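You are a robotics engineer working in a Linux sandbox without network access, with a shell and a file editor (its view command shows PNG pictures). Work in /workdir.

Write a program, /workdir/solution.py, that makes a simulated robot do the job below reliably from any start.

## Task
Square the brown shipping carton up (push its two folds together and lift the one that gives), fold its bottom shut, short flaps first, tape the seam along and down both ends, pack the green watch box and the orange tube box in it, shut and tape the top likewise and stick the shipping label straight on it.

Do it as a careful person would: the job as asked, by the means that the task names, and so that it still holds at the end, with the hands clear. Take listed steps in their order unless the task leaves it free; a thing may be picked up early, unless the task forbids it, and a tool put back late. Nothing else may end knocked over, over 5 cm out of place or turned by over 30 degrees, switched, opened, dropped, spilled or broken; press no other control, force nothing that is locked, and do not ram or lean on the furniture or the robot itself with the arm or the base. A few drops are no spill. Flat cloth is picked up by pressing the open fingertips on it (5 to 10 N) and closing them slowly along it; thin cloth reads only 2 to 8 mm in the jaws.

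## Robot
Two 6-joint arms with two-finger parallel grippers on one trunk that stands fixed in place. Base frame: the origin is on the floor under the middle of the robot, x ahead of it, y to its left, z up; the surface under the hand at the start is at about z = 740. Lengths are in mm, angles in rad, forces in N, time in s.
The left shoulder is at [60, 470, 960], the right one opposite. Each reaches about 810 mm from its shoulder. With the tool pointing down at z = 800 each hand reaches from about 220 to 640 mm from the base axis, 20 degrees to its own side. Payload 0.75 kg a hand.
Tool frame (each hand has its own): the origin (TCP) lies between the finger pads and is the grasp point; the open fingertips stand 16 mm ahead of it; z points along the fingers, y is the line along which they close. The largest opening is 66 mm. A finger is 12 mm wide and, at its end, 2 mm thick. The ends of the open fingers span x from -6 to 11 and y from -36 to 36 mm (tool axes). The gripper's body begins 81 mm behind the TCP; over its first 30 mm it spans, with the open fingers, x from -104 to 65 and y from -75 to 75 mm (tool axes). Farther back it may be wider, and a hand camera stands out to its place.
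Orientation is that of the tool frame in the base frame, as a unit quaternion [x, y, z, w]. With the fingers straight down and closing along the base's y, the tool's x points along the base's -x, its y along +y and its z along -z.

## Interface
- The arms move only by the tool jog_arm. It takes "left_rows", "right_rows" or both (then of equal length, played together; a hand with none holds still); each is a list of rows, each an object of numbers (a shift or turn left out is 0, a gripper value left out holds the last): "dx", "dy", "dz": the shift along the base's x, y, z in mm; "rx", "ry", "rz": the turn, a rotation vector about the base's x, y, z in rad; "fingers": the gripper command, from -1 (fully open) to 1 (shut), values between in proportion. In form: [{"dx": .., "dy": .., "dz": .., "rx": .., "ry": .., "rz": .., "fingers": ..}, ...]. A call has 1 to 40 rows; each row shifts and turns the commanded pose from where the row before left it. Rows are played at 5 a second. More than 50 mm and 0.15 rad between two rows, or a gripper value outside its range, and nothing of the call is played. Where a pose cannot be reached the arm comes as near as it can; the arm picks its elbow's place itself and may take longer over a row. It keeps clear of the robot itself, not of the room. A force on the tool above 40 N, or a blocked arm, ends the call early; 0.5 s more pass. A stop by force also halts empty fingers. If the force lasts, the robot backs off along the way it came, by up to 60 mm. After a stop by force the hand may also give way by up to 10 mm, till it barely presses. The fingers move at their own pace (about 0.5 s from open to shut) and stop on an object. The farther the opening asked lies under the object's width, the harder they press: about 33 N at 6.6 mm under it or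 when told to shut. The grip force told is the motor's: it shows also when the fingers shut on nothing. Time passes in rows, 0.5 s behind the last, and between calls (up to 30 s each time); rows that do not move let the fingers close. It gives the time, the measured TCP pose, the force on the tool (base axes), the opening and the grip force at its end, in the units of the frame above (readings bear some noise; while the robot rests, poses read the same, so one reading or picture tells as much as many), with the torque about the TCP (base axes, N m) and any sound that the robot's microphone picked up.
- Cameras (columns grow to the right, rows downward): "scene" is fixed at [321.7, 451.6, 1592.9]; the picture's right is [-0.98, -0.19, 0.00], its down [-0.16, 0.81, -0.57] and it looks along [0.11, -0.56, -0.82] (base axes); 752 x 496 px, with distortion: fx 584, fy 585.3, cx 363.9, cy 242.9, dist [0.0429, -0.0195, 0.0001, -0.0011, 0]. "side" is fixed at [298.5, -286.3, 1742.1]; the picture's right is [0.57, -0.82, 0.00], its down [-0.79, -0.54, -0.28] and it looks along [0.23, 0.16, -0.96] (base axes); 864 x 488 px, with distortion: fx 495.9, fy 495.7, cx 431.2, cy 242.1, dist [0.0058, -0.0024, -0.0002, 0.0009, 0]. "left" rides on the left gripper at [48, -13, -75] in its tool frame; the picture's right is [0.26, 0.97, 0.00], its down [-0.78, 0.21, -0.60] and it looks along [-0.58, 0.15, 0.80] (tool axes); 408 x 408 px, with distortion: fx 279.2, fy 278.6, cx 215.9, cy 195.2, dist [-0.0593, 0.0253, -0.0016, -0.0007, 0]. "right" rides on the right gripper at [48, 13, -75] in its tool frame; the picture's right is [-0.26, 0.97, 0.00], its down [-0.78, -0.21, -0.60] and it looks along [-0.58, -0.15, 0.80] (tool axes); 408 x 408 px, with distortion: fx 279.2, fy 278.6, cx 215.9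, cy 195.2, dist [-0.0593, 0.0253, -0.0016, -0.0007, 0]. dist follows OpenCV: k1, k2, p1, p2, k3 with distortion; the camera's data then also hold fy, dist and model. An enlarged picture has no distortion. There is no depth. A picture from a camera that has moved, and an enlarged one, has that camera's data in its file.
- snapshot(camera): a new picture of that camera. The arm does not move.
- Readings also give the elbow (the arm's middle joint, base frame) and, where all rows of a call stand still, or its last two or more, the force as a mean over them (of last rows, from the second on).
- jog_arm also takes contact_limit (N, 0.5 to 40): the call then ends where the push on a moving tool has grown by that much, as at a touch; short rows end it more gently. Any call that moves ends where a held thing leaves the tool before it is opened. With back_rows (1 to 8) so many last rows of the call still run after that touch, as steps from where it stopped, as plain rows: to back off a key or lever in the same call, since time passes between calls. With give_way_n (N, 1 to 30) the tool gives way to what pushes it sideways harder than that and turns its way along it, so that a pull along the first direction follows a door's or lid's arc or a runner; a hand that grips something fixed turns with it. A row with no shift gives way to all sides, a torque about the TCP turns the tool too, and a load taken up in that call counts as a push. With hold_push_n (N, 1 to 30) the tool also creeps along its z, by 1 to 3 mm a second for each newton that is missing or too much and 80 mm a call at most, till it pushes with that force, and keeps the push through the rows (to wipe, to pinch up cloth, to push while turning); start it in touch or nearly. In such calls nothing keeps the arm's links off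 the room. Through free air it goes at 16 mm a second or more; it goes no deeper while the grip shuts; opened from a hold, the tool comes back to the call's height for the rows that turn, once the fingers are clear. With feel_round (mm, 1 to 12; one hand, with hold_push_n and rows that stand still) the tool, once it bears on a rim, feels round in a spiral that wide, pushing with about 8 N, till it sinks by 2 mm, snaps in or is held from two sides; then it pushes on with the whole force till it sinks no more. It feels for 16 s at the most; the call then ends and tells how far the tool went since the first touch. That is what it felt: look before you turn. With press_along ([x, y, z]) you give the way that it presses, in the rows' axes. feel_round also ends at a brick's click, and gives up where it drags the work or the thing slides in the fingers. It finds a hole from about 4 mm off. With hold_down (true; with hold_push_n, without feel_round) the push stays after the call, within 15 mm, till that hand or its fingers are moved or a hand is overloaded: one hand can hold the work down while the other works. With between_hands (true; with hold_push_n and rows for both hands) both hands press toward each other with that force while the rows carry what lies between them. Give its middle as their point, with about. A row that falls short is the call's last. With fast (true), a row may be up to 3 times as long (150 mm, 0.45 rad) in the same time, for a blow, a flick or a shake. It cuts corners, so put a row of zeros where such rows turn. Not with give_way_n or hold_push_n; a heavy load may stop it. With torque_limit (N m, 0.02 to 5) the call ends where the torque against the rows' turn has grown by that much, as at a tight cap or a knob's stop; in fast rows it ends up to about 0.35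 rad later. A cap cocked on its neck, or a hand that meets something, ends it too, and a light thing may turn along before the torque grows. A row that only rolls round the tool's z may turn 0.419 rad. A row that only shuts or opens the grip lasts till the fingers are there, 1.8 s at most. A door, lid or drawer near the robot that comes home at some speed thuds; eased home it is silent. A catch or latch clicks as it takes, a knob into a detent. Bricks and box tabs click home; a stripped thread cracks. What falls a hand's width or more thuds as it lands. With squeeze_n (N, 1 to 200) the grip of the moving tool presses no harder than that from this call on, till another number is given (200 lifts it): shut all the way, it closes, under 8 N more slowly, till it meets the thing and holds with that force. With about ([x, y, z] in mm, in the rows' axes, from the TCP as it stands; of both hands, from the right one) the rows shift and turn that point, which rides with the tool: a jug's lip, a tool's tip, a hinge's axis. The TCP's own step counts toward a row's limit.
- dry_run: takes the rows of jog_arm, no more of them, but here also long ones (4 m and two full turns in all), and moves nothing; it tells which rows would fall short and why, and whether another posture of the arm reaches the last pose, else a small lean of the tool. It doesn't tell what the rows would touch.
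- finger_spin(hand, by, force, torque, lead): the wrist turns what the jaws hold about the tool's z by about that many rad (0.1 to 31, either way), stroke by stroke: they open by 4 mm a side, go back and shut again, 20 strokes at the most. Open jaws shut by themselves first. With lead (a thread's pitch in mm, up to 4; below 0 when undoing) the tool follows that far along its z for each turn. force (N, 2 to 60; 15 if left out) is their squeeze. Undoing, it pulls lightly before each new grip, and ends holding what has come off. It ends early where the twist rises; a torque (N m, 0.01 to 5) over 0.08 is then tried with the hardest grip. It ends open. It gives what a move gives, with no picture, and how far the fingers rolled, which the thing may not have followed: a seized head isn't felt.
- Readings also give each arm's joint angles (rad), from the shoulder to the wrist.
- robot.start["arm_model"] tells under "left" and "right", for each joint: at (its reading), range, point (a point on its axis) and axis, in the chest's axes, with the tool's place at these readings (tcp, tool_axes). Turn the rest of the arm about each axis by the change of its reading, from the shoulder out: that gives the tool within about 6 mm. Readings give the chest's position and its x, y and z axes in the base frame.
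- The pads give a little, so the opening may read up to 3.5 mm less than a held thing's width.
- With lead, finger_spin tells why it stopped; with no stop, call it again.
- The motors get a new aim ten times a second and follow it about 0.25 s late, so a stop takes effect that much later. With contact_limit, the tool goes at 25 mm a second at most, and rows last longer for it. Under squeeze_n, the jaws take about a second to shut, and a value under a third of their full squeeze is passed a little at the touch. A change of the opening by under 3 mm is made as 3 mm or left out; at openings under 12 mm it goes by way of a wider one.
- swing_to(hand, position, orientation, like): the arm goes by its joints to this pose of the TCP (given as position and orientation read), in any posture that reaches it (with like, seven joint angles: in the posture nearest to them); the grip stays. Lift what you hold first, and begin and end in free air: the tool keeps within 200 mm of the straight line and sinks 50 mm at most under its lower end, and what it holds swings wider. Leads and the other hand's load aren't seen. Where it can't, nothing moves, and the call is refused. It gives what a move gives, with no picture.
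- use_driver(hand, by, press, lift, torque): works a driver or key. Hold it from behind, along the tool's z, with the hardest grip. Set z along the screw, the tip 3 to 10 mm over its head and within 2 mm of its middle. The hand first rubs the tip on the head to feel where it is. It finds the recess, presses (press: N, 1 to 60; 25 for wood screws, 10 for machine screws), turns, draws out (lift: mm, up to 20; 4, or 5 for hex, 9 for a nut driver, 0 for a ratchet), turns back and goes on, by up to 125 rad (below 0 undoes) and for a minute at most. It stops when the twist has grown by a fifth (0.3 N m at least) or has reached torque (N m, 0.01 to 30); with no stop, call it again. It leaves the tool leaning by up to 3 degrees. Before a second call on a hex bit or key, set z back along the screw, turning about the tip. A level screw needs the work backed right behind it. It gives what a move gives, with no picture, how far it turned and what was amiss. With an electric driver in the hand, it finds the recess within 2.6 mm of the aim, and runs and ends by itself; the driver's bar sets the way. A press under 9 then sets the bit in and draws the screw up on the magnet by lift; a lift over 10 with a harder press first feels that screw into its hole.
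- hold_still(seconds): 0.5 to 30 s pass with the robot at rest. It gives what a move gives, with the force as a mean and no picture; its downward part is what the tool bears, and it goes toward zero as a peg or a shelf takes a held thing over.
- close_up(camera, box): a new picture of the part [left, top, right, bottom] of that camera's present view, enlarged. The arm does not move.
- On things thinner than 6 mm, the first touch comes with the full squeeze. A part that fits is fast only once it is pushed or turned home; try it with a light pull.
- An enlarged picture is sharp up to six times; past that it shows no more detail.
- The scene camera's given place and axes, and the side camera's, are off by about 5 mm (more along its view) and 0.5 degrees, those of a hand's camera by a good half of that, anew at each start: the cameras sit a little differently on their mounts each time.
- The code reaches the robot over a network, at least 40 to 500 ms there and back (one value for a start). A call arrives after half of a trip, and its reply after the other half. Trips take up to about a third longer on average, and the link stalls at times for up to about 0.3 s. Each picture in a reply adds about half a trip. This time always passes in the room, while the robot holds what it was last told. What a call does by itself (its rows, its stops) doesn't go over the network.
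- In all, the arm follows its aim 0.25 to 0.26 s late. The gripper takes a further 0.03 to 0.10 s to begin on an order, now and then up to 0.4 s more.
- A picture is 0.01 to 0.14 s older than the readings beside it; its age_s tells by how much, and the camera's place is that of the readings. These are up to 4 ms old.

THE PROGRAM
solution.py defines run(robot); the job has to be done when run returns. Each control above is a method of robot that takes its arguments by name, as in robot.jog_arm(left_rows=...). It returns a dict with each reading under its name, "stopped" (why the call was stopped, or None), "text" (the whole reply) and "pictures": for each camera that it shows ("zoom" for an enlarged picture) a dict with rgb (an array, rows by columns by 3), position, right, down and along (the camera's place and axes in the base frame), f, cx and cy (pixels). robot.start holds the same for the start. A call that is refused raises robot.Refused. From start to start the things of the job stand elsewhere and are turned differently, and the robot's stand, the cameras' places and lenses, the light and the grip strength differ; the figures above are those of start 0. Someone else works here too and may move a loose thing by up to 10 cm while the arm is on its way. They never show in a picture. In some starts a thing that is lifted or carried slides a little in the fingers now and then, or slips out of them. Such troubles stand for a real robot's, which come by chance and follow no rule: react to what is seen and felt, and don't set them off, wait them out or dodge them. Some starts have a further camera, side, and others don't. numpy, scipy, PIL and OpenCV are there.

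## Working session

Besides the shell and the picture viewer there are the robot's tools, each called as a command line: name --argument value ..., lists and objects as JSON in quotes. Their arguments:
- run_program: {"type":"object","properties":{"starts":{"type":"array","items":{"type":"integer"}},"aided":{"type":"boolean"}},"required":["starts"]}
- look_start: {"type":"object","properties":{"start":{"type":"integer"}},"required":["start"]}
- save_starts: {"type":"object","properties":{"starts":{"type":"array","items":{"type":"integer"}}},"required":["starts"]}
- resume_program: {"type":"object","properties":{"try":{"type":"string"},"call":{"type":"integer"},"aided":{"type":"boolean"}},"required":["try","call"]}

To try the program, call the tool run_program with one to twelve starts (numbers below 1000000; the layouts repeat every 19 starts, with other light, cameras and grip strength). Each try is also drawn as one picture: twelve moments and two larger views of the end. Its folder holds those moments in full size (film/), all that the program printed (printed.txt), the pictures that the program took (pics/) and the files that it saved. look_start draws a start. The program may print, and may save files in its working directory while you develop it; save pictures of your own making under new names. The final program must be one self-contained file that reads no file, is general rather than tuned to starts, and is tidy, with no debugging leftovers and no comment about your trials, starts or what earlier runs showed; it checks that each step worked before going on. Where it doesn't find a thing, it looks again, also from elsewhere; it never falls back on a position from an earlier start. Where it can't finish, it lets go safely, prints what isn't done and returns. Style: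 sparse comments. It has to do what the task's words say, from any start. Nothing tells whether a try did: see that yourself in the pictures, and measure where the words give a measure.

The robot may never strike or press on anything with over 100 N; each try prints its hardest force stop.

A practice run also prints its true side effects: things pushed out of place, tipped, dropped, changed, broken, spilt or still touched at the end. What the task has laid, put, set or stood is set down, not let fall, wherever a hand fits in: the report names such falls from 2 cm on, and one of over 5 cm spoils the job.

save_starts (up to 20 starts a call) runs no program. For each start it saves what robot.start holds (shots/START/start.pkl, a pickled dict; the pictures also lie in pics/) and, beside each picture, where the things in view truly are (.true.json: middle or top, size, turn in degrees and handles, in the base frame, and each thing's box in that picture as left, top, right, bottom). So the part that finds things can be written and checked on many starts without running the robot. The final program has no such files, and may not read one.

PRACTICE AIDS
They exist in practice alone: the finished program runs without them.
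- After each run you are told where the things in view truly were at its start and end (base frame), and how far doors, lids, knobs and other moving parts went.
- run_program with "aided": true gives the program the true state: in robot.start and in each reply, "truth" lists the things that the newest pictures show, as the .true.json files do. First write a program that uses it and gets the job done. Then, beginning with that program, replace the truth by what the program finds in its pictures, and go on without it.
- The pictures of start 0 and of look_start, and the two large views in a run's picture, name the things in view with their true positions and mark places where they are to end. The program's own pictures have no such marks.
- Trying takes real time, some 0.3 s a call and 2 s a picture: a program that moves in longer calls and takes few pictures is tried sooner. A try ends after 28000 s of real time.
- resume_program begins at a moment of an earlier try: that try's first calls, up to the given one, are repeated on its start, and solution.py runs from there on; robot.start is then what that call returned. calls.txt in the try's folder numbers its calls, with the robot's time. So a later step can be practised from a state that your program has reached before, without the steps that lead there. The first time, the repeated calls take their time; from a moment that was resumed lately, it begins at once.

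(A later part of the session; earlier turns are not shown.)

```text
truly, at the start (base frame, mm): brown shipping carton middle [408.0, -348.0, 742.0], turned 68.0 degrees; green watch box middle [324.0, 153.0, 770.0], turned -9.0 degrees; brown shipping carton inside top [452.0, -366.0, 818.0], turned 68.0 degrees; orange tube box middle [456.0, 17.0, 768.0], turned -176.0 degrees; shipping label middle [566.0, 10.0, 815.0], turned -83.0 degrees; brown shipping carton left bottom flap middle [478.0, -408.0, 748.0], turned to 0.0 degrees (shut 90.0, open 0.0); brown shipping carton left wall middle [397.0, -376.0, 748.0], turned to 2.0 degrees (shut 90.0, open 0.0); brown shipping carton front bottom flap middle [493.0, -382.0, 742.0], turned to 0.0 degrees (shut 90.0, open 0.0); brown shipping carton left top flap middle [316.0, -344.0, 748.0], turned to 0.0 degrees (shut 90.0, open 0.0); brown shipping carton front top flap middle [323.0, -315.0, 742.0], turned to 0.0 degrees (shut 90.0, open 0.0); brown shipping carton back bottom flap middle [548.0, -242.0, 751.0], turned to 0.0 degrees (shut 90.0, open 0.0); brown shipping carton back wall middle [463.0, -209.0, 751.0], turned to 178.0 degrees (shut 90.0, open 0.0); red tape gun middle [460.0, -629.0, 769.0], turned 3.0 degrees; order board middle [377.0, 75.0, 744.0], turned -92.0 degrees; brown shipping carton back top flap middle [378.0, -175.0, 751.0], turned to 0.0 degrees (shut 90.0, open 0.0); label feeder middle [591.0, 13.0, 777.0], turned -83.0 degrees
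truly, at the end (base frame, mm): brown shipping carton middle [366.0, -55.0, 795.0], turned 2.0 degrees; green watch box middle [366.0, -153.0, 766.0], turned 91.0 degrees; brown shipping carton inside top [368.0, -132.0, 748.0], turned 2.0 degrees; orange tube box middle [367.0, -143.0, 806.0], turned 93.0 degrees; shipping label middle [365.0, -94.0, 850.0], turned -88.0 degrees; brown shipping carton back top flap middle [370.0, -171.0, 848.0], turned to 90.3 degrees (shut 90.0, open 0.0); brown shipping carton left top flap middle [300.0, -134.0, 843.0], turned to 91.4 degrees (shut 90.0, open 0.0); brown shipping carton back wall middle [371.0, -209.0, 795.0], turned to 90.3 degrees (shut 90.0, open 0.0); brown shipping carton right top flap middle [437.0, -130.0, 843.0], turned to 91.4 degrees (shut 90.0, open 0.0); brown shipping carton front top flap middle [367.0, -94.0, 848.0], turned to 90.4 degrees (shut 90.0, open 0.0); brown shipping carton left wall middle [262.0, -135.0, 795.0], turned to 89.7 degrees (shut 90.0, open 0.0); brown shipping carton back bottom flap middle [370.0, -171.0, 742.0], turned to 90.0 degrees (shut 90.0, open 0.0); brown shipping carton left bottom flap middle [300.0, -134.0, 745.0], turned to 89.7 degrees (shut 90.0, open 0.0); brown shipping carton right wall middle [476.0, -129.0, 795.0], turned to 89.7 degrees (shut 90.0, open 0.0); red tape gun middle [465.0, -632.0, 769.0], turned 3.0 degrees; brown shipping carton front bottom flap middle [367.0, -94.0, 742.0], turned to 90.0 degrees (shut 90.0, open 0.0)
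truly, parts that move: brown shipping carton left bottom flap turns from 90 (shut) to 0 (open) degrees: 0 at the start, 0 to 162.9 on the way, 89.7 at the end; brown shipping carton left wall turns from 90 (shut) to 0 (open) degrees: 2 at the start, 2 to 127 on the way, 89.7 at the end; brown shipping carton front bottom flap turns from 90 (shut) to 0 (open) degrees: 0 at the start, -10 to 90.3 on the way, 90 at the end; brown shipping carton left top flap turns from 90 (shut) to 0 (open) degrees: 0 at the start, -0.2 to 164.9 on the way, 91.4 at the end; brown shipping carton front top flap turns from 90 (shut) to 0 (open) degrees: 0 at the start, -67.7 to 90.5 on the way, 90.4 at the end; brown shipping carton back bottom flap turns from 90 (shut) to 0 (open) degrees: 0 at the start, -51.9 to 90.3 on the way, 90 at the end; brown shipping carton back wall turns from 90 (shut) to 0 (open) degrees: 178 at the start, 53 to 178 on the way, 90.3 at the end; brown shipping carton back top flap turns from 90 (shut) to 0 (open) degrees: 0 at the start, -73.4 to 90.5 on the way, 90.3 at the end

start 66: the program ran to its end; ended at 2621 s after 1698 calls; force stops 2, the hardest at 40 N; side effects: none; picture: runs/074_start66/film.png
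truly, at the start (base frame, mm): brown shipping carton middle [399.0, -127.0, 742.0], turned -52.0 degrees; green watch box middle [382.0, 108.0, 770.0], turned 179.0 degrees; brown shipping carton inside top [362.0, -156.0, 818.0], turned -52.0 degrees; orange tube box middle [473.0, 160.0, 768.0], turned -76.0 degrees; shipping label middle [566.0, 126.0, 815.0], turned -82.0 degrees; brown shipping carton left bottom flap middle [312.0, -156.0, 748.0], turned to 0.0 degrees (shut 90.0, open 0.0); brown shipping carton left wall middle [381.0, -103.0, 748.0], turned to 2.0 degrees (shut 90.0, open 0.0); brown shipping carton front bottom flap middle [327.0, -183.0, 742.0], turned to 0.0 degrees (shut 90.0, open 0.0); order board middle [381.0, 152.0, 744.0], turned -88.0 degrees; brown shipping carton left top flap middle [450.0, -50.0, 748.0], turned to 0.0 degrees (shut 90.0, open 0.0); brown shipping carton front top flap middle [472.0, -71.0, 742.0], turned to 0.0 degrees (shut 90.0, open 0.0); brown shipping carton back bottom flap middle [418.0, -301.0, 751.0], turned to 0.0 degrees (shut 90.0, open 0.0); brown shipping carton back wall middle [491.0, -246.0, 751.0], turned to 178.0 degrees (shut 90.0, open 0.0); brown shipping carton right bottom flap middle [440.0, -323.0, 744.0], turned to -0.0 degrees (shut 90.0, open 0.0); brown shipping carton right wall middle [509.0, -270.0, 744.0], turned to 2.0 degrees (shut 90.0, open 0.0); brown shipping carton back top flap middle [563.0, -190.0, 751.0], turned to 0.0 degrees (shut 90.0, open 0.0)
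truly, at the end (base frame, mm): brown shipping carton middle [380.0, -16.0, 869.0], turned -176.0 degrees; green watch box middle [382.0, 108.0, 770.0], turned 179.0 degrees; brown shipping carton inside top [386.0, -92.0, 916.0], turned -176.0 degrees; orange tube box middle [474.0, 161.0, 768.0], turned -76.0 degrees; shipping label middle [566.0, 126.0, 815.0], turned -82.0 degrees; brown shipping carton right bottom flap middle [319.0, -97.0, 918.0], turned to 89.9 degrees (shut 90.0, open 0.0); brown shipping carton back bottom flap middle [391.0, -131.0, 922.0], turned to 90.2 degrees (shut 90.0, open 0.0); brown shipping carton right wall middle [281.0, -101.0, 869.0], turned to 90.4 degrees (shut 90.0, open 0.0); brown shipping carton back wall middle [394.0, -169.0, 869.0], turned to 89.6 degrees (shut 90.0, open 0.0); brown shipping carton front bottom flap middle [383.0, -54.0, 922.0], turned to 90.0 degrees (shut 90.0, open 0.0); brown shipping carton left bottom flap middle [456.0, -87.0, 918.0], turned to 89.9 degrees (shut 90.0, open 0.0); brown shipping carton right top flap middle [280.0, -100.0, 781.0], turned to -0.2 degrees (shut 90.0, open 0.0); brown shipping carton back top flap middle [393.0, -164.0, 778.0], turned to 7.5 degrees (shut 90.0, open 0.0); brown shipping carton left wall middle [494.0, -84.0, 869.0], turned to 90.4 degrees (shut 90.0, open 0.0); brown shipping carton front top flap middle [380.0, -16.0, 778.0], turned to 1.4 degrees (shut 90.0, open 0.0); order board middle [382.0, 152.0, 744.0], turned -88.0 degrees
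truly, parts that move: brown shipping carton left bottom flap turns from 90 (shut) to 0 (open) degrees: 0 at the start, 0 to 163.6 on the way, 89.9 at the end; brown shipping carton left wall turns from 90 (shut) to 0 (open) degrees: 2 at the start, 2 to 135 on the way, 90.4 at the end; brown shipping carton front bottom flap turns from 90 (shut) to 0 (open) degrees: 0 at the start, -4.8 to 90.4 on the way, 90 at the end; brown shipping carton left top flap turns from 90 (shut) to 0 (open) degrees: 0 at the start, 0 to 0.6 on the way, 0.5 at the end; brown shipping carton front top flap turns from 90 (shut) to 0 (open) degrees: 0 at the start, -3.6 to 5 on the way, 1.4 at the end; brown shipping carton back bottom flap turns from 90 (shut) to 0 (open) degrees: 0 at the start, -85.4 to 90.4 on the way, 90.2 at the end; brown shipping carton back wall turns from 90 (shut) to 0 (open) degrees: 178 at the start, 45 to 178 on the way, 89.6 at the end; brown shipping carton right bottom flap turns from 90 (shut) to 0 (open) degrees: -0 at the start, -0 to 165.6 on the way, 89.9 at the end

start 67: the program ran to its end; ended at 2876 s after 1896 calls; force stops 1, the hardest at 40 N; side effects: none; picture: runs/074_start67/film.png
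truly, at the start (base frame, mm): brown shipping carton middle [384.0, -96.0, 742.0], turned -85.0 degrees; green watch box middle [329.0, 306.0, 770.0], turned -102.0 degrees; brown shipping carton inside top [338.0, -100.0, 818.0], turned -85.0 degrees; orange tube box middle [430.0, 216.0, 768.0], turned -2.0 degrees; shipping label middle [558.0, 194.0, 815.0], turned -77.0 degrees; brown shipping carton left wall middle [382.0, -66.0, 748.0], turned to 2.0 degrees (shut 90.0, open 0.0); brown shipping carton back wall middle [397.0, -246.0, 751.0], turned to 178.0 degrees (shut 90.0, open 0.0); brown shipping carton left bottom flap middle [295.0, -74.0, 748.0], turned to 0.0 degrees (shut 90.0, open 0.0); brown shipping carton front bottom flap middle [293.0, -104.0, 742.0], turned to 0.0 degrees (shut 90.0, open 0.0); brown shipping carton left top flap middle [469.0, -59.0, 748.0], turned to 0.0 degrees (shut 90.0, open 0.0); brown shipping carton front top flap middle [475.0, -89.0, 742.0], turned to 0.0 degrees (shut 90.0, open 0.0); brown shipping carton back bottom flap middle [306.0, -254.0, 751.0], turned to 0.0 degrees (shut 90.0, open 0.0); brown shipping carton back top flap middle [488.0, -238.0, 751.0], turned to 0.0 degrees (shut 90.0, open 0.0); order board middle [374.0, 269.0, 744.0], turned -81.0 degrees; label feeder middle [583.0, 200.0, 777.0], turned -77.0 degrees; red tape gun middle [434.0, -417.0, 769.0], turned 3.0 degrees
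truly, at the end (base frame, mm): brown shipping carton middle [362.0, -27.0, 869.0], turned -174.0 degrees; green watch box middle [329.0, 306.0, 770.0], turned -102.0 degrees; brown shipping carton inside top [370.0, -103.0, 916.0], turned -174.0 degrees; orange tube box middle [430.0, 216.0, 768.0], turned -2.0 degrees; shipping label middle [558.0, 194.0, 815.0], turned -77.0 degrees; brown shipping carton back bottom flap middle [375.0, -142.0, 922.0], turned to 90.3 degrees (shut 90.0, open 0.0); brown shipping carton left bottom flap middle [439.0, -97.0, 916.0], turned to 92.4 degrees (shut 90.0, open 0.0); brown shipping carton back wall middle [379.0, -180.0, 868.0], turned to 89.5 degrees (shut 90.0, open 0.0); order board middle [374.0, 269.0, 744.0], turned -81.0 degrees; brown shipping carton right bottom flap middle [302.0, -110.0, 918.0], turned to 90.2 degrees (shut 90.0, open 0.0); brown shipping carton front bottom flap middle [366.0, -65.0, 922.0], turned to 90.3 degrees (shut 90.0, open 0.0); brown shipping carton left wall middle [477.0, -92.0, 869.0], turned to 90.5 degrees (shut 90.0, open 0.0); red tape gun middle [441.0, -419.0, 769.0], turned -5.0 degrees; brown shipping carton right wall middle [264.0, -114.0, 869.0], turned to 90.5 degrees (shut 90.0, open 0.0); brown shipping carton back top flap middle [379.0, -174.0, 778.0], turned to 7.9 degrees (shut 90.0, open 0.0)
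truly, parts that move: brown shipping carton left wall turns from 90 (shut) to 0 (open) degrees: 2 at the start, 2 to 135 on the way, 90.5 at the end; brown shipping carton back wall turns from 90 (shut) to 0 (open) degrees: 178 at the start, 45 to 178 on the way, 89.5 at the end; brown shipping carton left bottom flap turns from 90 (shut) to 0 (open) degrees: 0 at the start, -0.1 to 168.3 on the way, 92.4 at the end; brown shipping carton front bottom flap turns from 90 (shut) to 0 (open) degrees: 0 at the start, -4.2 to 90.5 on the way, 90.3 at the end; brown shipping carton left top flap turns from 90 (shut) to 0 (open) degrees: 0 at the start, 0 to 1.9 on the way, 1.4 at the end; brown shipping carton front top flap turns from 90 (shut) to 0 (open) degrees: 0 at the start, -3.3 to 4.3 on the way, 1.6 at the end; brown shipping carton back bottom flap turns from 90 (shut) to 0 (open) degrees: 0 at the start, -78.8 to 90.6 on the way, 90.3 at the end; brown shipping carton back top flap turns from 90 (shut) to 0 (open) degrees: 0 at the start, -3.8 to 18.7 on the way, 7.9 at the end

start 68: the program ran to its end; ended at 598 s after 392 calls; force stops 0; side effects: post carton back bottom is still touched; picture: runs/074_start68/film.png
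truly, at the start (base frame, mm): brown shipping carton middle [392.0, -130.0, 742.0], turned -81.0 degrees; green watch box middle [315.0, 183.0, 770.0], turned 113.0 degrees; brown shipping carton inside top [346.0, -137.0, 818.0], turned -81.0 degrees; orange tube box middle [426.0, 151.0, 768.0], turned -100.0 degrees; shipping label middle [511.0, 82.0, 815.0], turned -87.0 degrees; order board middle [346.0, 137.0, 744.0], turned -103.0 degrees; brown shipping carton left wall middle [388.0, -100.0, 748.0], turned to 2.0 degrees (shut 90.0, open 0.0); brown shipping carton back wall middle [415.0, -278.0, 751.0], turned to 178.0 degrees (shut 90.0, open 0.0); brown shipping carton front bottom flap middle [302.0, -144.0, 742.0], turned to 0.0 degrees (shut 90.0, open 0.0); brown shipping carton left bottom flap middle [301.0, -114.0, 748.0], turned to 0.0 degrees (shut 90.0, open 0.0); brown shipping carton back bottom flap middle [325.0, -292.0, 751.0], turned to 0.0 degrees (shut 90.0, open 0.0); brown shipping carton right wall middle [420.0, -308.0, 744.0], turned to 2.0 degrees (shut 90.0, open 0.0); brown shipping carton left top flap middle [474.0, -86.0, 748.0], turned to 0.0 degrees (shut 90.0, open 0.0); brown shipping carton front top flap middle [482.0, -116.0, 742.0], turned to 0.0 degrees (shut 90.0, open 0.0); brown shipping carton back top flap middle [506.0, -264.0, 751.0], turned to 0.0 degrees (shut 90.0, open 0.0); brown shipping carton right bottom flap middle [334.0, -321.0, 744.0], turned to -0.0 degrees (shut 90.0, open 0.0)
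truly, at the end (base frame, mm): green watch box middle [315.0, 183.0, 770.0], turned 113.0 degrees; brown shipping carton inside top [302.0, 398.0, 1072.0], turned -180.0 degrees; orange tube box middle [426.0, 151.0, 768.0], turned -100.0 degrees; shipping label middle [511.0, 82.0, 815.0], turned -87.0 degrees; brown shipping carton back bottom flap middle [300.0, 369.0, 1047.0], turned to 90.0 degrees (shut 90.0, open 0.0); brown shipping carton front bottom flap middle [302.0, 419.0, 1105.0], turned to 90.1 degrees (shut 90.0, open 0.0); brown shipping carton right bottom flap middle [232.0, 396.0, 1073.0], turned to 89.8 degrees (shut 90.0, open 0.0); brown shipping carton left bottom flap middle [370.0, 397.0, 1074.0], turned to 89.8 degrees (shut 90.0, open 0.0); brown shipping carton back wall middle [299.0, 384.0, 983.0], turned to 90.9 degrees (shut 90.0, open 0.0); brown shipping carton right wall middle [194.0, 434.0, 1042.0], turned to 89.1 degrees (shut 90.0, open 0.0); brown shipping carton left wall middle [408.0, 434.0, 1041.0], turned to 89.1 degrees (shut 90.0, open 0.0); brown shipping carton back top flap middle [299.0, 454.0, 924.0], turned to 1.0 degrees (shut 90.0, open 0.0); brown shipping carton front top flap middle [301.0, 553.0, 1040.0], turned to 0.5 degrees (shut 90.0, open 0.0); brown shipping carton left top flap middle [407.0, 501.0, 984.0], turned to 0.0 degrees (shut 90.0, open 0.0); order board middle [346.0, 137.0, 744.0], turned -103.0 degrees; green shorts middle [614.0, 314.0, 773.0], its own corners (two of the hem, then the upper outer ends) [[604.0, 268.0, 741.0], [734.0, 277.0, 741.0], [733.0, 382.0, 746.0], [584.0, 407.0, 742.0]], the middle of its top edge [690.0, 334.0, 741.0], 18% lying open
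truly, parts that move: brown shipping carton left wall turns from 90 (shut) to 0 (open) degrees: 2 at the start, 2 to 135 on the way, 89.1 at the end; brown shipping carton back wall turns from 90 (shut) to 0 (open) degrees: 178 at the start, 45 to 178 on the way, 90.9 at the end; brown shipping carton front bottom flap turns from 90 (shut) to 0 (open) degrees: 0 at the start, -4.6 to 90.3 on the way, 90.1 at the end; brown shipping carton left bottom flap turns from 90 (shut) to 0 (open) degrees: 0 at the start, 0 to 165.8 on the way, 89.8 at the end; brown shipping carton back bottom flap turns from 90 (shut) to 0 (open) degrees: 0 at the start, -90.9 to 90.4 on the way, 90 at the end; brown shipping carton right wall turns from 90 (shut) to 0 (open) degrees: 2 at the start, 2 to 135 on the way, 89.1 at the end; brown shipping carton left top flap turns from 90 (shut) to 0 (open) degrees: 0 at the start, 0 to 0 on the way, 0 at the end; brown shipping carton front top flap turns from 90 (shut) to 0 (open) degrees: 0 at the start, -2.5 to 3.4 on the way, 0.5 at the end
```

```bash
cd /workdir; dev/lg "" "^== end|TROUBLE|GAVE|VISION|TAPE|askew|force on|thud|MOVED|  flap" | cut -c1-150
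```

```text
#### 074_start57
  flap 2 true -0.0
  flap 46 true 45.5
  TAPE (np.True_,)
  TAPE (False,)
  MOVED gun [14. -5.] yaw 4 tilt 0 z 769.0 t=1194
  TAPE (False,)
  NOTE heard: snap, thud / stopped in row 22 (right hand): the held thing left the tool; the commanded pose is now the measured one
TROUBLE something slipped out of the right hand
TROUBLE the gun is not to be seen
TROUBLE the left hand cannot reach [ 397. -142.  867.]
TROUBLE the gun is not to be seen
GAVE UP the left hand cannot reach [ 400. -142.  867.]
#### 074_start58
  flap 2 true -0.0
  flap 42 true 43.7
  TAPE (np.True_,)
  TAPE (False,)
  TAPE (False,)
  TAPE (False,)
TROUBLE the tape does not run all along the seam
  NOTE stopped in row 1 (right hand): the force on the tool passed its limit at 48 N (the readings are from after the stop); the commanded pose is now
  TAPE (False,)
  TAPE (np.True_,)
  MOVED label [12.  8.] yaw -68 tilt 54 z 899.0 t=1678
  MOVED label [-126. -215.] yaw 9 tilt 129 z 1053.0 t=1686
  MOVED label [ -48. -196.] yaw 7 tilt 145 z 1160.0 t=1693
  MOVED label [-127. -157.] yaw -87 tilt 57 z 937.0 t=1694
  MOVED label [-141. -159.] yaw -87 tilt 32 z 880.0 t=1704
  MOVED label [-148. -159.] yaw -87 tilt 17 z 868.0 t=1706
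  planned ('askew', -0.5426632176965893)
== end t=1745 calls 1085 cpu 88
#### 074_start59
  flap 2 true -0.0
  flap 46 true 45.4
  NOTE stopped in row 5 (right hand): the force on the tool passed its limit at 40 N (the readings are from after the stop); the commanded pose is now
TROUBLE the tape gun was held up
  NOTE stopped in row 4 (right hand): the force on the tool passed its limit at 44 N (the readings are from after the stop); the commanded pose is now
TROUBLE the right hand was held up (stopped in row 4 (right hand): the force on the tool passed its limit at 44 N (the readings are from after the sto
  NOTE stopped in row 4 (right hand): the force on the tool passed its limit at 40 N (the readings are from after the stop); the commanded pose is now
TROUBLE the right hand was held up (stopped in row 4 (right hand): the force on the tool passed its limit at 40 N (the readings are from after the sto
  NOTE stopped in row 3 (right hand): the force on the tool passed its limit at 52 N (the readings are from after the stop); the commanded pose is now
TROUBLE the right hand was held up (stopped in row 3 (right hand): the force on the tool passed its limit at 52 N (the readings are from after the sto
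  NOTE stopped (right hand): the force on the tool passed its limit at 56 N (the readings are from after the stop); the commanded pose is now the meas
GAVE UP the roller caught on the far corner
#### 074_start60
  flap 2 true -0.0
  flap 26 true 25.7
TROUBLE the right hand cannot reach [ 536.  -88. 1121.]
TROUBLE the left hand cannot reach [ 412. -108.  966.]
TROUBLE the right hand cannot reach [ 533.  -77. 1120.]
TROUBLE the left hand cannot reach [ 409. -110.  966.]
  TAPE (False,)
  TAPE (np.True_,)
TROUBLE the flaps are not shut
  TAPE (np.True_,)
  MOVED label [17.  1.] yaw -90 tilt 55 z 886.0 t=1545
  MOVED label [-204. -155.] yaw -84 tilt 59 z 932.0 t=1559
  MOVED label [-200. -154.] yaw -84 tilt 56 z 933.0 t=1562
  MOVED label [-208. -156.] yaw -84 tilt 46 z 890.0 t=1567
  MOVED label [-215. -159.] yaw -84 tilt 33 z 881.0 t=1569
  MOVED label [-214. -154.] yaw -83 tilt 30 z 878.0 t=1570
  MOVED label [-226. -158.] yaw -83 tilt 0 z 851.0 t=1580
  planned ('askew', -0.27133160884829466)
== end t=1606 calls 1043 cpu 90
#### 074_start61
  MOVED leaflet [ -3. -14.] yaw -85 tilt 0 z 873.0 t=49
  flap 2 true -0.0
TROUBLE the flat carton could not be brought within reach
  flap 2 true -0.0
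TROUBLE the flat carton could not be brought within reach
  flap 0 true -0.0
  flap 24 true 24.9
  VISION FAIL
TROUBLE the left hand cannot reach [ 358. -156.  941.]
TROUBLE the left hand has no room
TROUBLE the left hand has no room
TROUBLE the left hand has no room
GAVE UP the left hand has no room
#### 074_start62
  flap 2 true -0.0
  flap 32 true 36.2
TROUBLE the flat has been moved
  flap 22 true 27.0
  flap 48 true 47.1
  TAPE (False,)
  VISION FAIL
TROUBLE the flaps are not shut
  VISION FAIL
  TAPE (False,)
  TAPE (False,)
  TAPE (False,)
TROUBLE the tape does not run all along the seam
  TAPE (False,)
  TAPE (False,)
  TAPE (False,)
TROUBLE the tape does not run all along the seam
  TAPE (False,)
  TAPE (False,)
  TAPE (False,)
TROUBLE the tape does not run all along the seam
  TAPE (False,)
  TAPE (False,)
  TAPE (False,)
GAVE UP the tape does not run all along the seam
#### 074_start63
  flap 2 true -0.0
  flap 42 true 41.0
  VISION FAIL
  TAPE not begun
  TAPE (False,)
  TAPE (False,)
  TAPE (False,)
TROUBLE the tape does not run all along the seam
  TAPE (False,)
  TAPE (False,)
  NOTE stopped in row 2 (right hand): the force on the tool passed its limit at 42 N (the readings are from after the stop); the commanded pose is now
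  MOVED gun [23. -5.] yaw 7 tilt 0 z 769.0 t=1572
  TAPE (False,)
TROUBLE the tape does not run all along the seam
  TAPE (np.True_,)
  TAPE (np.True_,)
  MOVED label [15. -3.] yaw -91 tilt 55 z 889.0 t=2340
  MOVED label [-186. -264.] yaw -91 tilt 62 z 930.0 t=2349
  MOVED label [-177. -255.] yaw -90 tilt 56 z 929.0 t=2352
  MOVED label [-197. -258.] yaw -90 tilt 32 z 880.0 t=2361
  planned ('askew', -0.27133160884829466)
== end t=2404 calls 1456 cpu 118
#### 074_start64
TROUBLE the flat carton is not to be seen
TROUBLE the flat carton is not to be seen
TROUBLE the flat carton is not to be seen
TROUBLE the flat carton is not to be seen
GAVE UP the flat carton is not to be seen
#### 074_start65
  flap 0 true -0.0
  flap 24 true 24.6
  VISION FAIL
  TAPE (False,)
  TAPE (np.True_,)
  TAPE (np.True_,)
  MOVED label [-184. -105.] yaw -89 tilt 61 z 930.0 t=1613
  MOVED label [-173. -100.] yaw -88 tilt 54 z 934.0 t=1616
  MOVED label [-175. -103.] yaw -88 tilt 54 z 938.0 t=1617
  MOVED label [-191. -102.] yaw -88 tilt 32 z 879.0 t=1624
  MOVED label [-198. -103.] yaw -88 tilt 15 z 866.0 t=1627
  planned ('askew', 0.0)
== end t=1667 calls 992 cpu 113
#### 074_start66
  flap 2 true -0.0
  flap 42 true 41.3
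  TAPE (False,)
  MOVED gun [ 6. 22.] yaw 10 tilt 0 z 769.0 t=628
  TAPE (False,)
  TAPE (False,)
TROUBLE the tape does not run all along the seam
  TAPE (False,)
  TAPE (False,)
  TAPE (False,)
TROUBLE the tape does not run all along the seam
  TAPE (False,)
  TAPE (False,)
  NOTE stopped in row 1 (right hand): the force on the tool passed its limit at 40 N (the readings are from after the stop); the commanded pose is now
  TAPE (False,)
TROUBLE the tape does not run all along the seam
  TAPE (False,)
TROUBLE the roller caught on the far corner
  NOTE stopped in row 1 (right hand): the force on the tool passed its limit at 40 N (the readings are from after the stop); the commanded pose is now
  VISION FAIL
  TAPE (False,)
  TAPE (False,)
  TAPE (False,)
GAVE UP the tape does not run all along the seam
#### 074_start67
  flap 0 true -0.0
  flap 38 true 37.6
  TAPE (False,)
  TAPE (False,)
  TAPE (False,)
TROUBLE the tape does not run all along the seam
  TAPE (False,)
  TAPE (False,)
  TAPE (False,)
TROUBLE the tape does not run all along the seam
  TAPE (False,)
  TAPE (False,)
  TAPE (False,)
TROUBLE the tape does not run all along the seam
  TAPE (False,)
  TAPE (False,)
  TAPE (False,)
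TROUBLE the tape does not run all along the seam
  TAPE (False,)
  VISION FAIL
  NOTE stopped in row 1 (right hand): the force on the tool passed its limit at 40 N (the readings are from after the stop); the commanded pose is now
  TAPE (False,)
  TAPE (False,)
GAVE UP the tape does not run all along the seam
#### 074_start68
  MOVED leaflet [ -2. -16.] yaw -93 tilt 0 z 873.0 t=48
  flap 2 true -0.0
  flap 44 true 43.8
TROUBLE the gun has been moved
TROUBLE the roller caught on the far corner
TROUBLE the left hand cannot reach [ 366. -128.  960.]
TROUBLE the carton is not to be seen standing
GAVE UP the carton is not to be seen standing
```

```bash
cd /workdir && ls runs | tail -20 && cat src/70_tape.py
```

```text
066_start44
067_start55
068_start55
069_start55
070_start55
071_start55
072_start55
073_start55
074_start57
074_start58
074_start59
074_start60
074_start61
074_start62
074_start63
074_start64
074_start65
074_start66
074_start67
074_start68


GUN_GRIP, GUN_HOLD = vec(-47, -18, -8), rot_z(rad(-5)) @ fork(X, 49)  # the handle's end bears sideways on the camera's housing
END, TOP, LEG = LONG / 2 + CARD + 8, CARD + 8, -52  # the way of the roller's axis round the carton


def gun_pose(roller, G):
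    return roller + G @ (GUN_GRIP - ROLLER), G @ GUN_HOLD


class Taping(Shutting):
    gun_home, gun_out = None, False

    def rolling(self, x, z, tilt, y=0, slew=0):
        """The hand's pose with the roller's axis at x, z over the seam."""
        return gun_pose(self.carton.at(x, y, z), self.carton.R @ rot_z(rad(slew)) @ rot_y(rad(tilt)) @ rot(X * math.pi / 2))

    def wrist_crossing(self):
        """Where on the seam, and at what tilt and slew of the gun, the wrist can pass through straight without rolling."""
        tried = []
        for x, tilt, slew in corners(range(-85, 71, 5), range(26, 63, 3), range(-15, 16, 5)):
            before, after = (self.right.solve(*self.rolling(x, 12, tilt + s * 8, 0, slew), vec(0.8, 0.3, 1.5, 1, s, 1.5))[0] for s in (1, -1))
            if before[4] > 0.1 and after[4] < -0.1:
                tried.append((abs(before[3] - after[3]) + abs(before[4] + after[4]) + 0.03 * abs(slew), x, tilt, slew, after))
        if not tried:
            raise Trouble('the seam lies badly for the tape gun')
        return min(tried, key=lambda t: t[0])[1:]

    def over_gun(self, pose, heights, aside=0):
        """Postures above the gun's handle. The wrist is nearly straight there, so it keeps its bend."""
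        right = self.right
        p, R = gun_pose(on_table(pose, ROLLER + vec(0, aside, 29)), rot_z(pose[2]))
        grip = p, rot_z(-aside / 100) @ R
        q, room = max((right.solve(*grip, vec(0, 0.3, 2, 0.5 * s, 0.5 * s, 0)) for s in (-1, 1)), key=lambda t: min(t[1], 0.1))
        if room < 0:
            raise Trouble('the tape gun is out of reach')
        return [right.shifted(q, up * Z) for up in heights]

    def take_gun(self):
        rig, right = self.rig, self.right
        pose = self.find('gun', right, 1, 380)
        if not self.gun_out and (self.gun_home is None or norm((pose - self.gun_home)[:2]) > 30):
            self.gun_home = pose
        way = self.over_gun(pose, (130, 105, 80, 60, 45, 34, 24, 15, 7, 0), 4)
        self.travel(right, way[0], OPEN)
        self.still_there('gun', 14)
        for part in (way[1:5], way[5:8]):
            rig.play({right: part})
            rig.settle(right)
        rig.play({right: way[8:]})
        rig.go(right, grip=SHUT, rest=6, squeeze_n=12)
        if rig.go(right, grip=SHUT, rest=3, squeeze_n=200):
            rig.go(right, grip=SHUT, rest=4)
        if not 17 < right.opening < 27:
            raise Trouble('the tape gun was missed')
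        right.take(placed(GUN, -GUN_HOLD.T @ GUN_GRIP, GUN_HOLD.T))
        right.weight = 4.0, GUN_HOLD.T @ (vec(10, 0, 0) - GUN_GRIP)
        right.tip = GUN_HOLD.T @ (ROLLER - GUN_GRIP)
        del self.things['gun']
        self.gun_out = True
        rig.play({right: way[::-1]})
        self.note('gun')

    def roll(self, x, z, tilt, push, steer=Y, press=0 * X, y=0, slew=0, **options):
        """Tells where the roller has got to. The way is trimmed by the hand's lag along the steered axes, and by the gun's play along the pressed one."""
        right, box, aim = self.right, self.carton, vec(x, y, z)
        p, R = self.rolling(x, z, tilt, y, slew)
        for _ in range(3):
            give = self.give
            if self.rig.move({right: [(p + box.R @ (self.trim * steer + give * press), R)]}, loads={right: box.R @ vec(push[0], 0, push[1])}, step=6, turn=0.05, **options):
                raise Trouble('the tape gun was held up')
            at = (right.point - box.p) @ box.R
            self.trim = np.clip(self.trim + 0.7 * (aim - at), -20, 20) * steer
            self.give = np.clip((at - aim) @ press + 3, 0, 30)
            self.note('%d %d %d' % (x, z, tilt))
            if self.give < give + 4:
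                break
        return at

    def begin_tape(self):
        """Up the far wall. The tape is heard to come off the roll if it has taken."""
        rig, left, right, box = self.rig, self.left, self.right, self.carton
        self.trim, self.give = np.zeros(3), 0
        self.travel(right, right.solve(*self.rolling(END + 28, LEG - 10, 80), vec(0.8, 0.3, 1.5, 1, 1, 1.5))[0])
        rig.settle(right)
        rig.move({left: [(None, None)]}, loads={left: box.R @ vec(4, 0, -23)})
        self.note('ready')
        self.roll(END, LEG, 80, (-4.5, 0), Y + Z, -X, rest=3)
        rig.sounds.clear()
        for z in (-36, -20):
            self.roll(END, z, 80, (-4.5, 0), Y + Z, -X)
        if rig.sounds[-1:] == ['rip']:
            return True
        self.leave(right, (20 + self.give) * box.R[:, 0], 35 * box.R[:, 0] + 100 * Z)
        return False

    def finish_tape(self):
        """Round the far edge, along the seam and down the near wall, in the same strip."""
        rig, left, right, box, roll = self.rig, self.left, self.right, self.carton, self.roll
        cross, tilt, slew, beyond = self.wrist_crossing()
        low = min(24, tilt - 10)
        rig.sounds.clear()
        wall = roll(END, -5, 80, (-4.5, 0), Y + Z, -X)[0] + 2
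        roll(wall + 2, 6, 80, (-6, 0), Y + Z)
        at, up = roll(wall + 1, TOP + 5, 79, (-5, 0), Y + Z), 5
        while at[0] > wall - 17 and up < 28:
            at, up = roll(wall - 8, TOP + up, 77, (-3, 0), Y + 0.7 * Z), up + 4
        roll(wall - 10, TOP, 75, (-3, -8))
        if roll(70, TOP, np.interp(70, (cross, END), (tilt + 8, 72)), (-2, -7), Y, -Z)[0] > 78:
            raise Trouble('the roller caught on the far corner')
        rig.move({left: [(None, None)] + [self.pressing(*spot, up, 35, *self.holding) for spot, up in ((ACROSS, 15), (ASIDE, 15), (ASIDE, 0), (ASIDE, 0))]},
                 loads={left: [0 * Z, 0 * Z, 0 * Z, 0 * Z, box.R @ vec(-2, 0, -20)]}, step=8, rest=2)
        self.note('aside')
        for x in np.linspace(70, cross, 2 + int(70 - cross) // 35)[1:]:
            roll(x, TOP, np.interp(x, (cross, END), (tilt + 8, 72)), (-2, -6), Y, -Z, slew=slew * max(0, 1 - (x - cross) / 70))
        rig.swing(right, right.solve(*self.rolling(cross, TOP - self.give, tilt - 8, 0, slew), beyond)[0])
        self.note('after')
        for x in np.linspace(cross, -100, 2 + int(100 + cross) // 35)[1:]:
            roll(x, TOP, low, (-2, -6), Y, -Z)
        roll(-END - 5, TOP, low, (0, -4), y=5)
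        for out in (5, 10, 15, 20):
            if roll(-END - out, -6, low, (0, -2), y=7)[2] < -6:
                break
        roll(-END, -12, low, (7.5, -1), Y, X, y=10)  # pushed like this, the gun turns a little in the grip
        whole = 'snap' not in rig.sounds and rig.sounds.count('rip') > 3
        rig.sounds.clear()
        for z in (-24, -36, LEG):
            x, _, down = roll(-END, z, low, (7.5, -1), Y, X, y=10)
            whole = whole and (z < -24 or 'snap' not in rig.sounds)
        whole = whole and 'rip' in rig.sounds
        self.note('near leg')
        self.leave(right, -(25 + self.give) * box.R[:, 0] - 4 * Z, -(30 + self.give) * box.R[:, 0] + 100 * Z)
        self.note('taped')
        return whole and x < -90 and down < LEG + 10

    def put_gun_back(self):
        rig, right = self.rig, self.right
        way = self.over_gun(self.gun_home, (130, 110, 90, 70, 52, 37, 25, 20, 15, 10, 5, 0))
        self.travel(right, way[0])
        rig.play({right: way[1:7]})
        rig.settle(right, within=3)
        right.let_go()
        rig.play({right: way[7:] + way[-1:] * 2})
        self.note('gun down')
        rig.go(right, grip=OPEN, rest=4)
        rig.play({right: way[::-1]})
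        self.lay('gun', self.gun_home)
        self.gun_out = False

    def tape_shut(self):
        left, right = self.left, self.right
        for _ in range(3):
            self.bring_carton(self.place, 25)
            if self.carton.lower[LEFT] < 45 and self.carton.upper[LEFT] < 12:
                self.crease(55, {right: LEFT})
                self.see_carton(right)
            self.fold_long_flaps()
            self.hold_seam()
            for _ in range(3):
                self.take_gun()
                begun = self.begin_tape()
                whole = begun and self.finish_tape()
                self.put_gun_back()
                if begun:
                    break
            self.release_seam()
            self.park(left)
            self.see_carton(right)
            self.taped(whole)
            if whole and self.carton.upper.min() > 80:
                return
        raise Trouble('the tape does not run all along the seam')

    def taped(self, *what):
        pass
```

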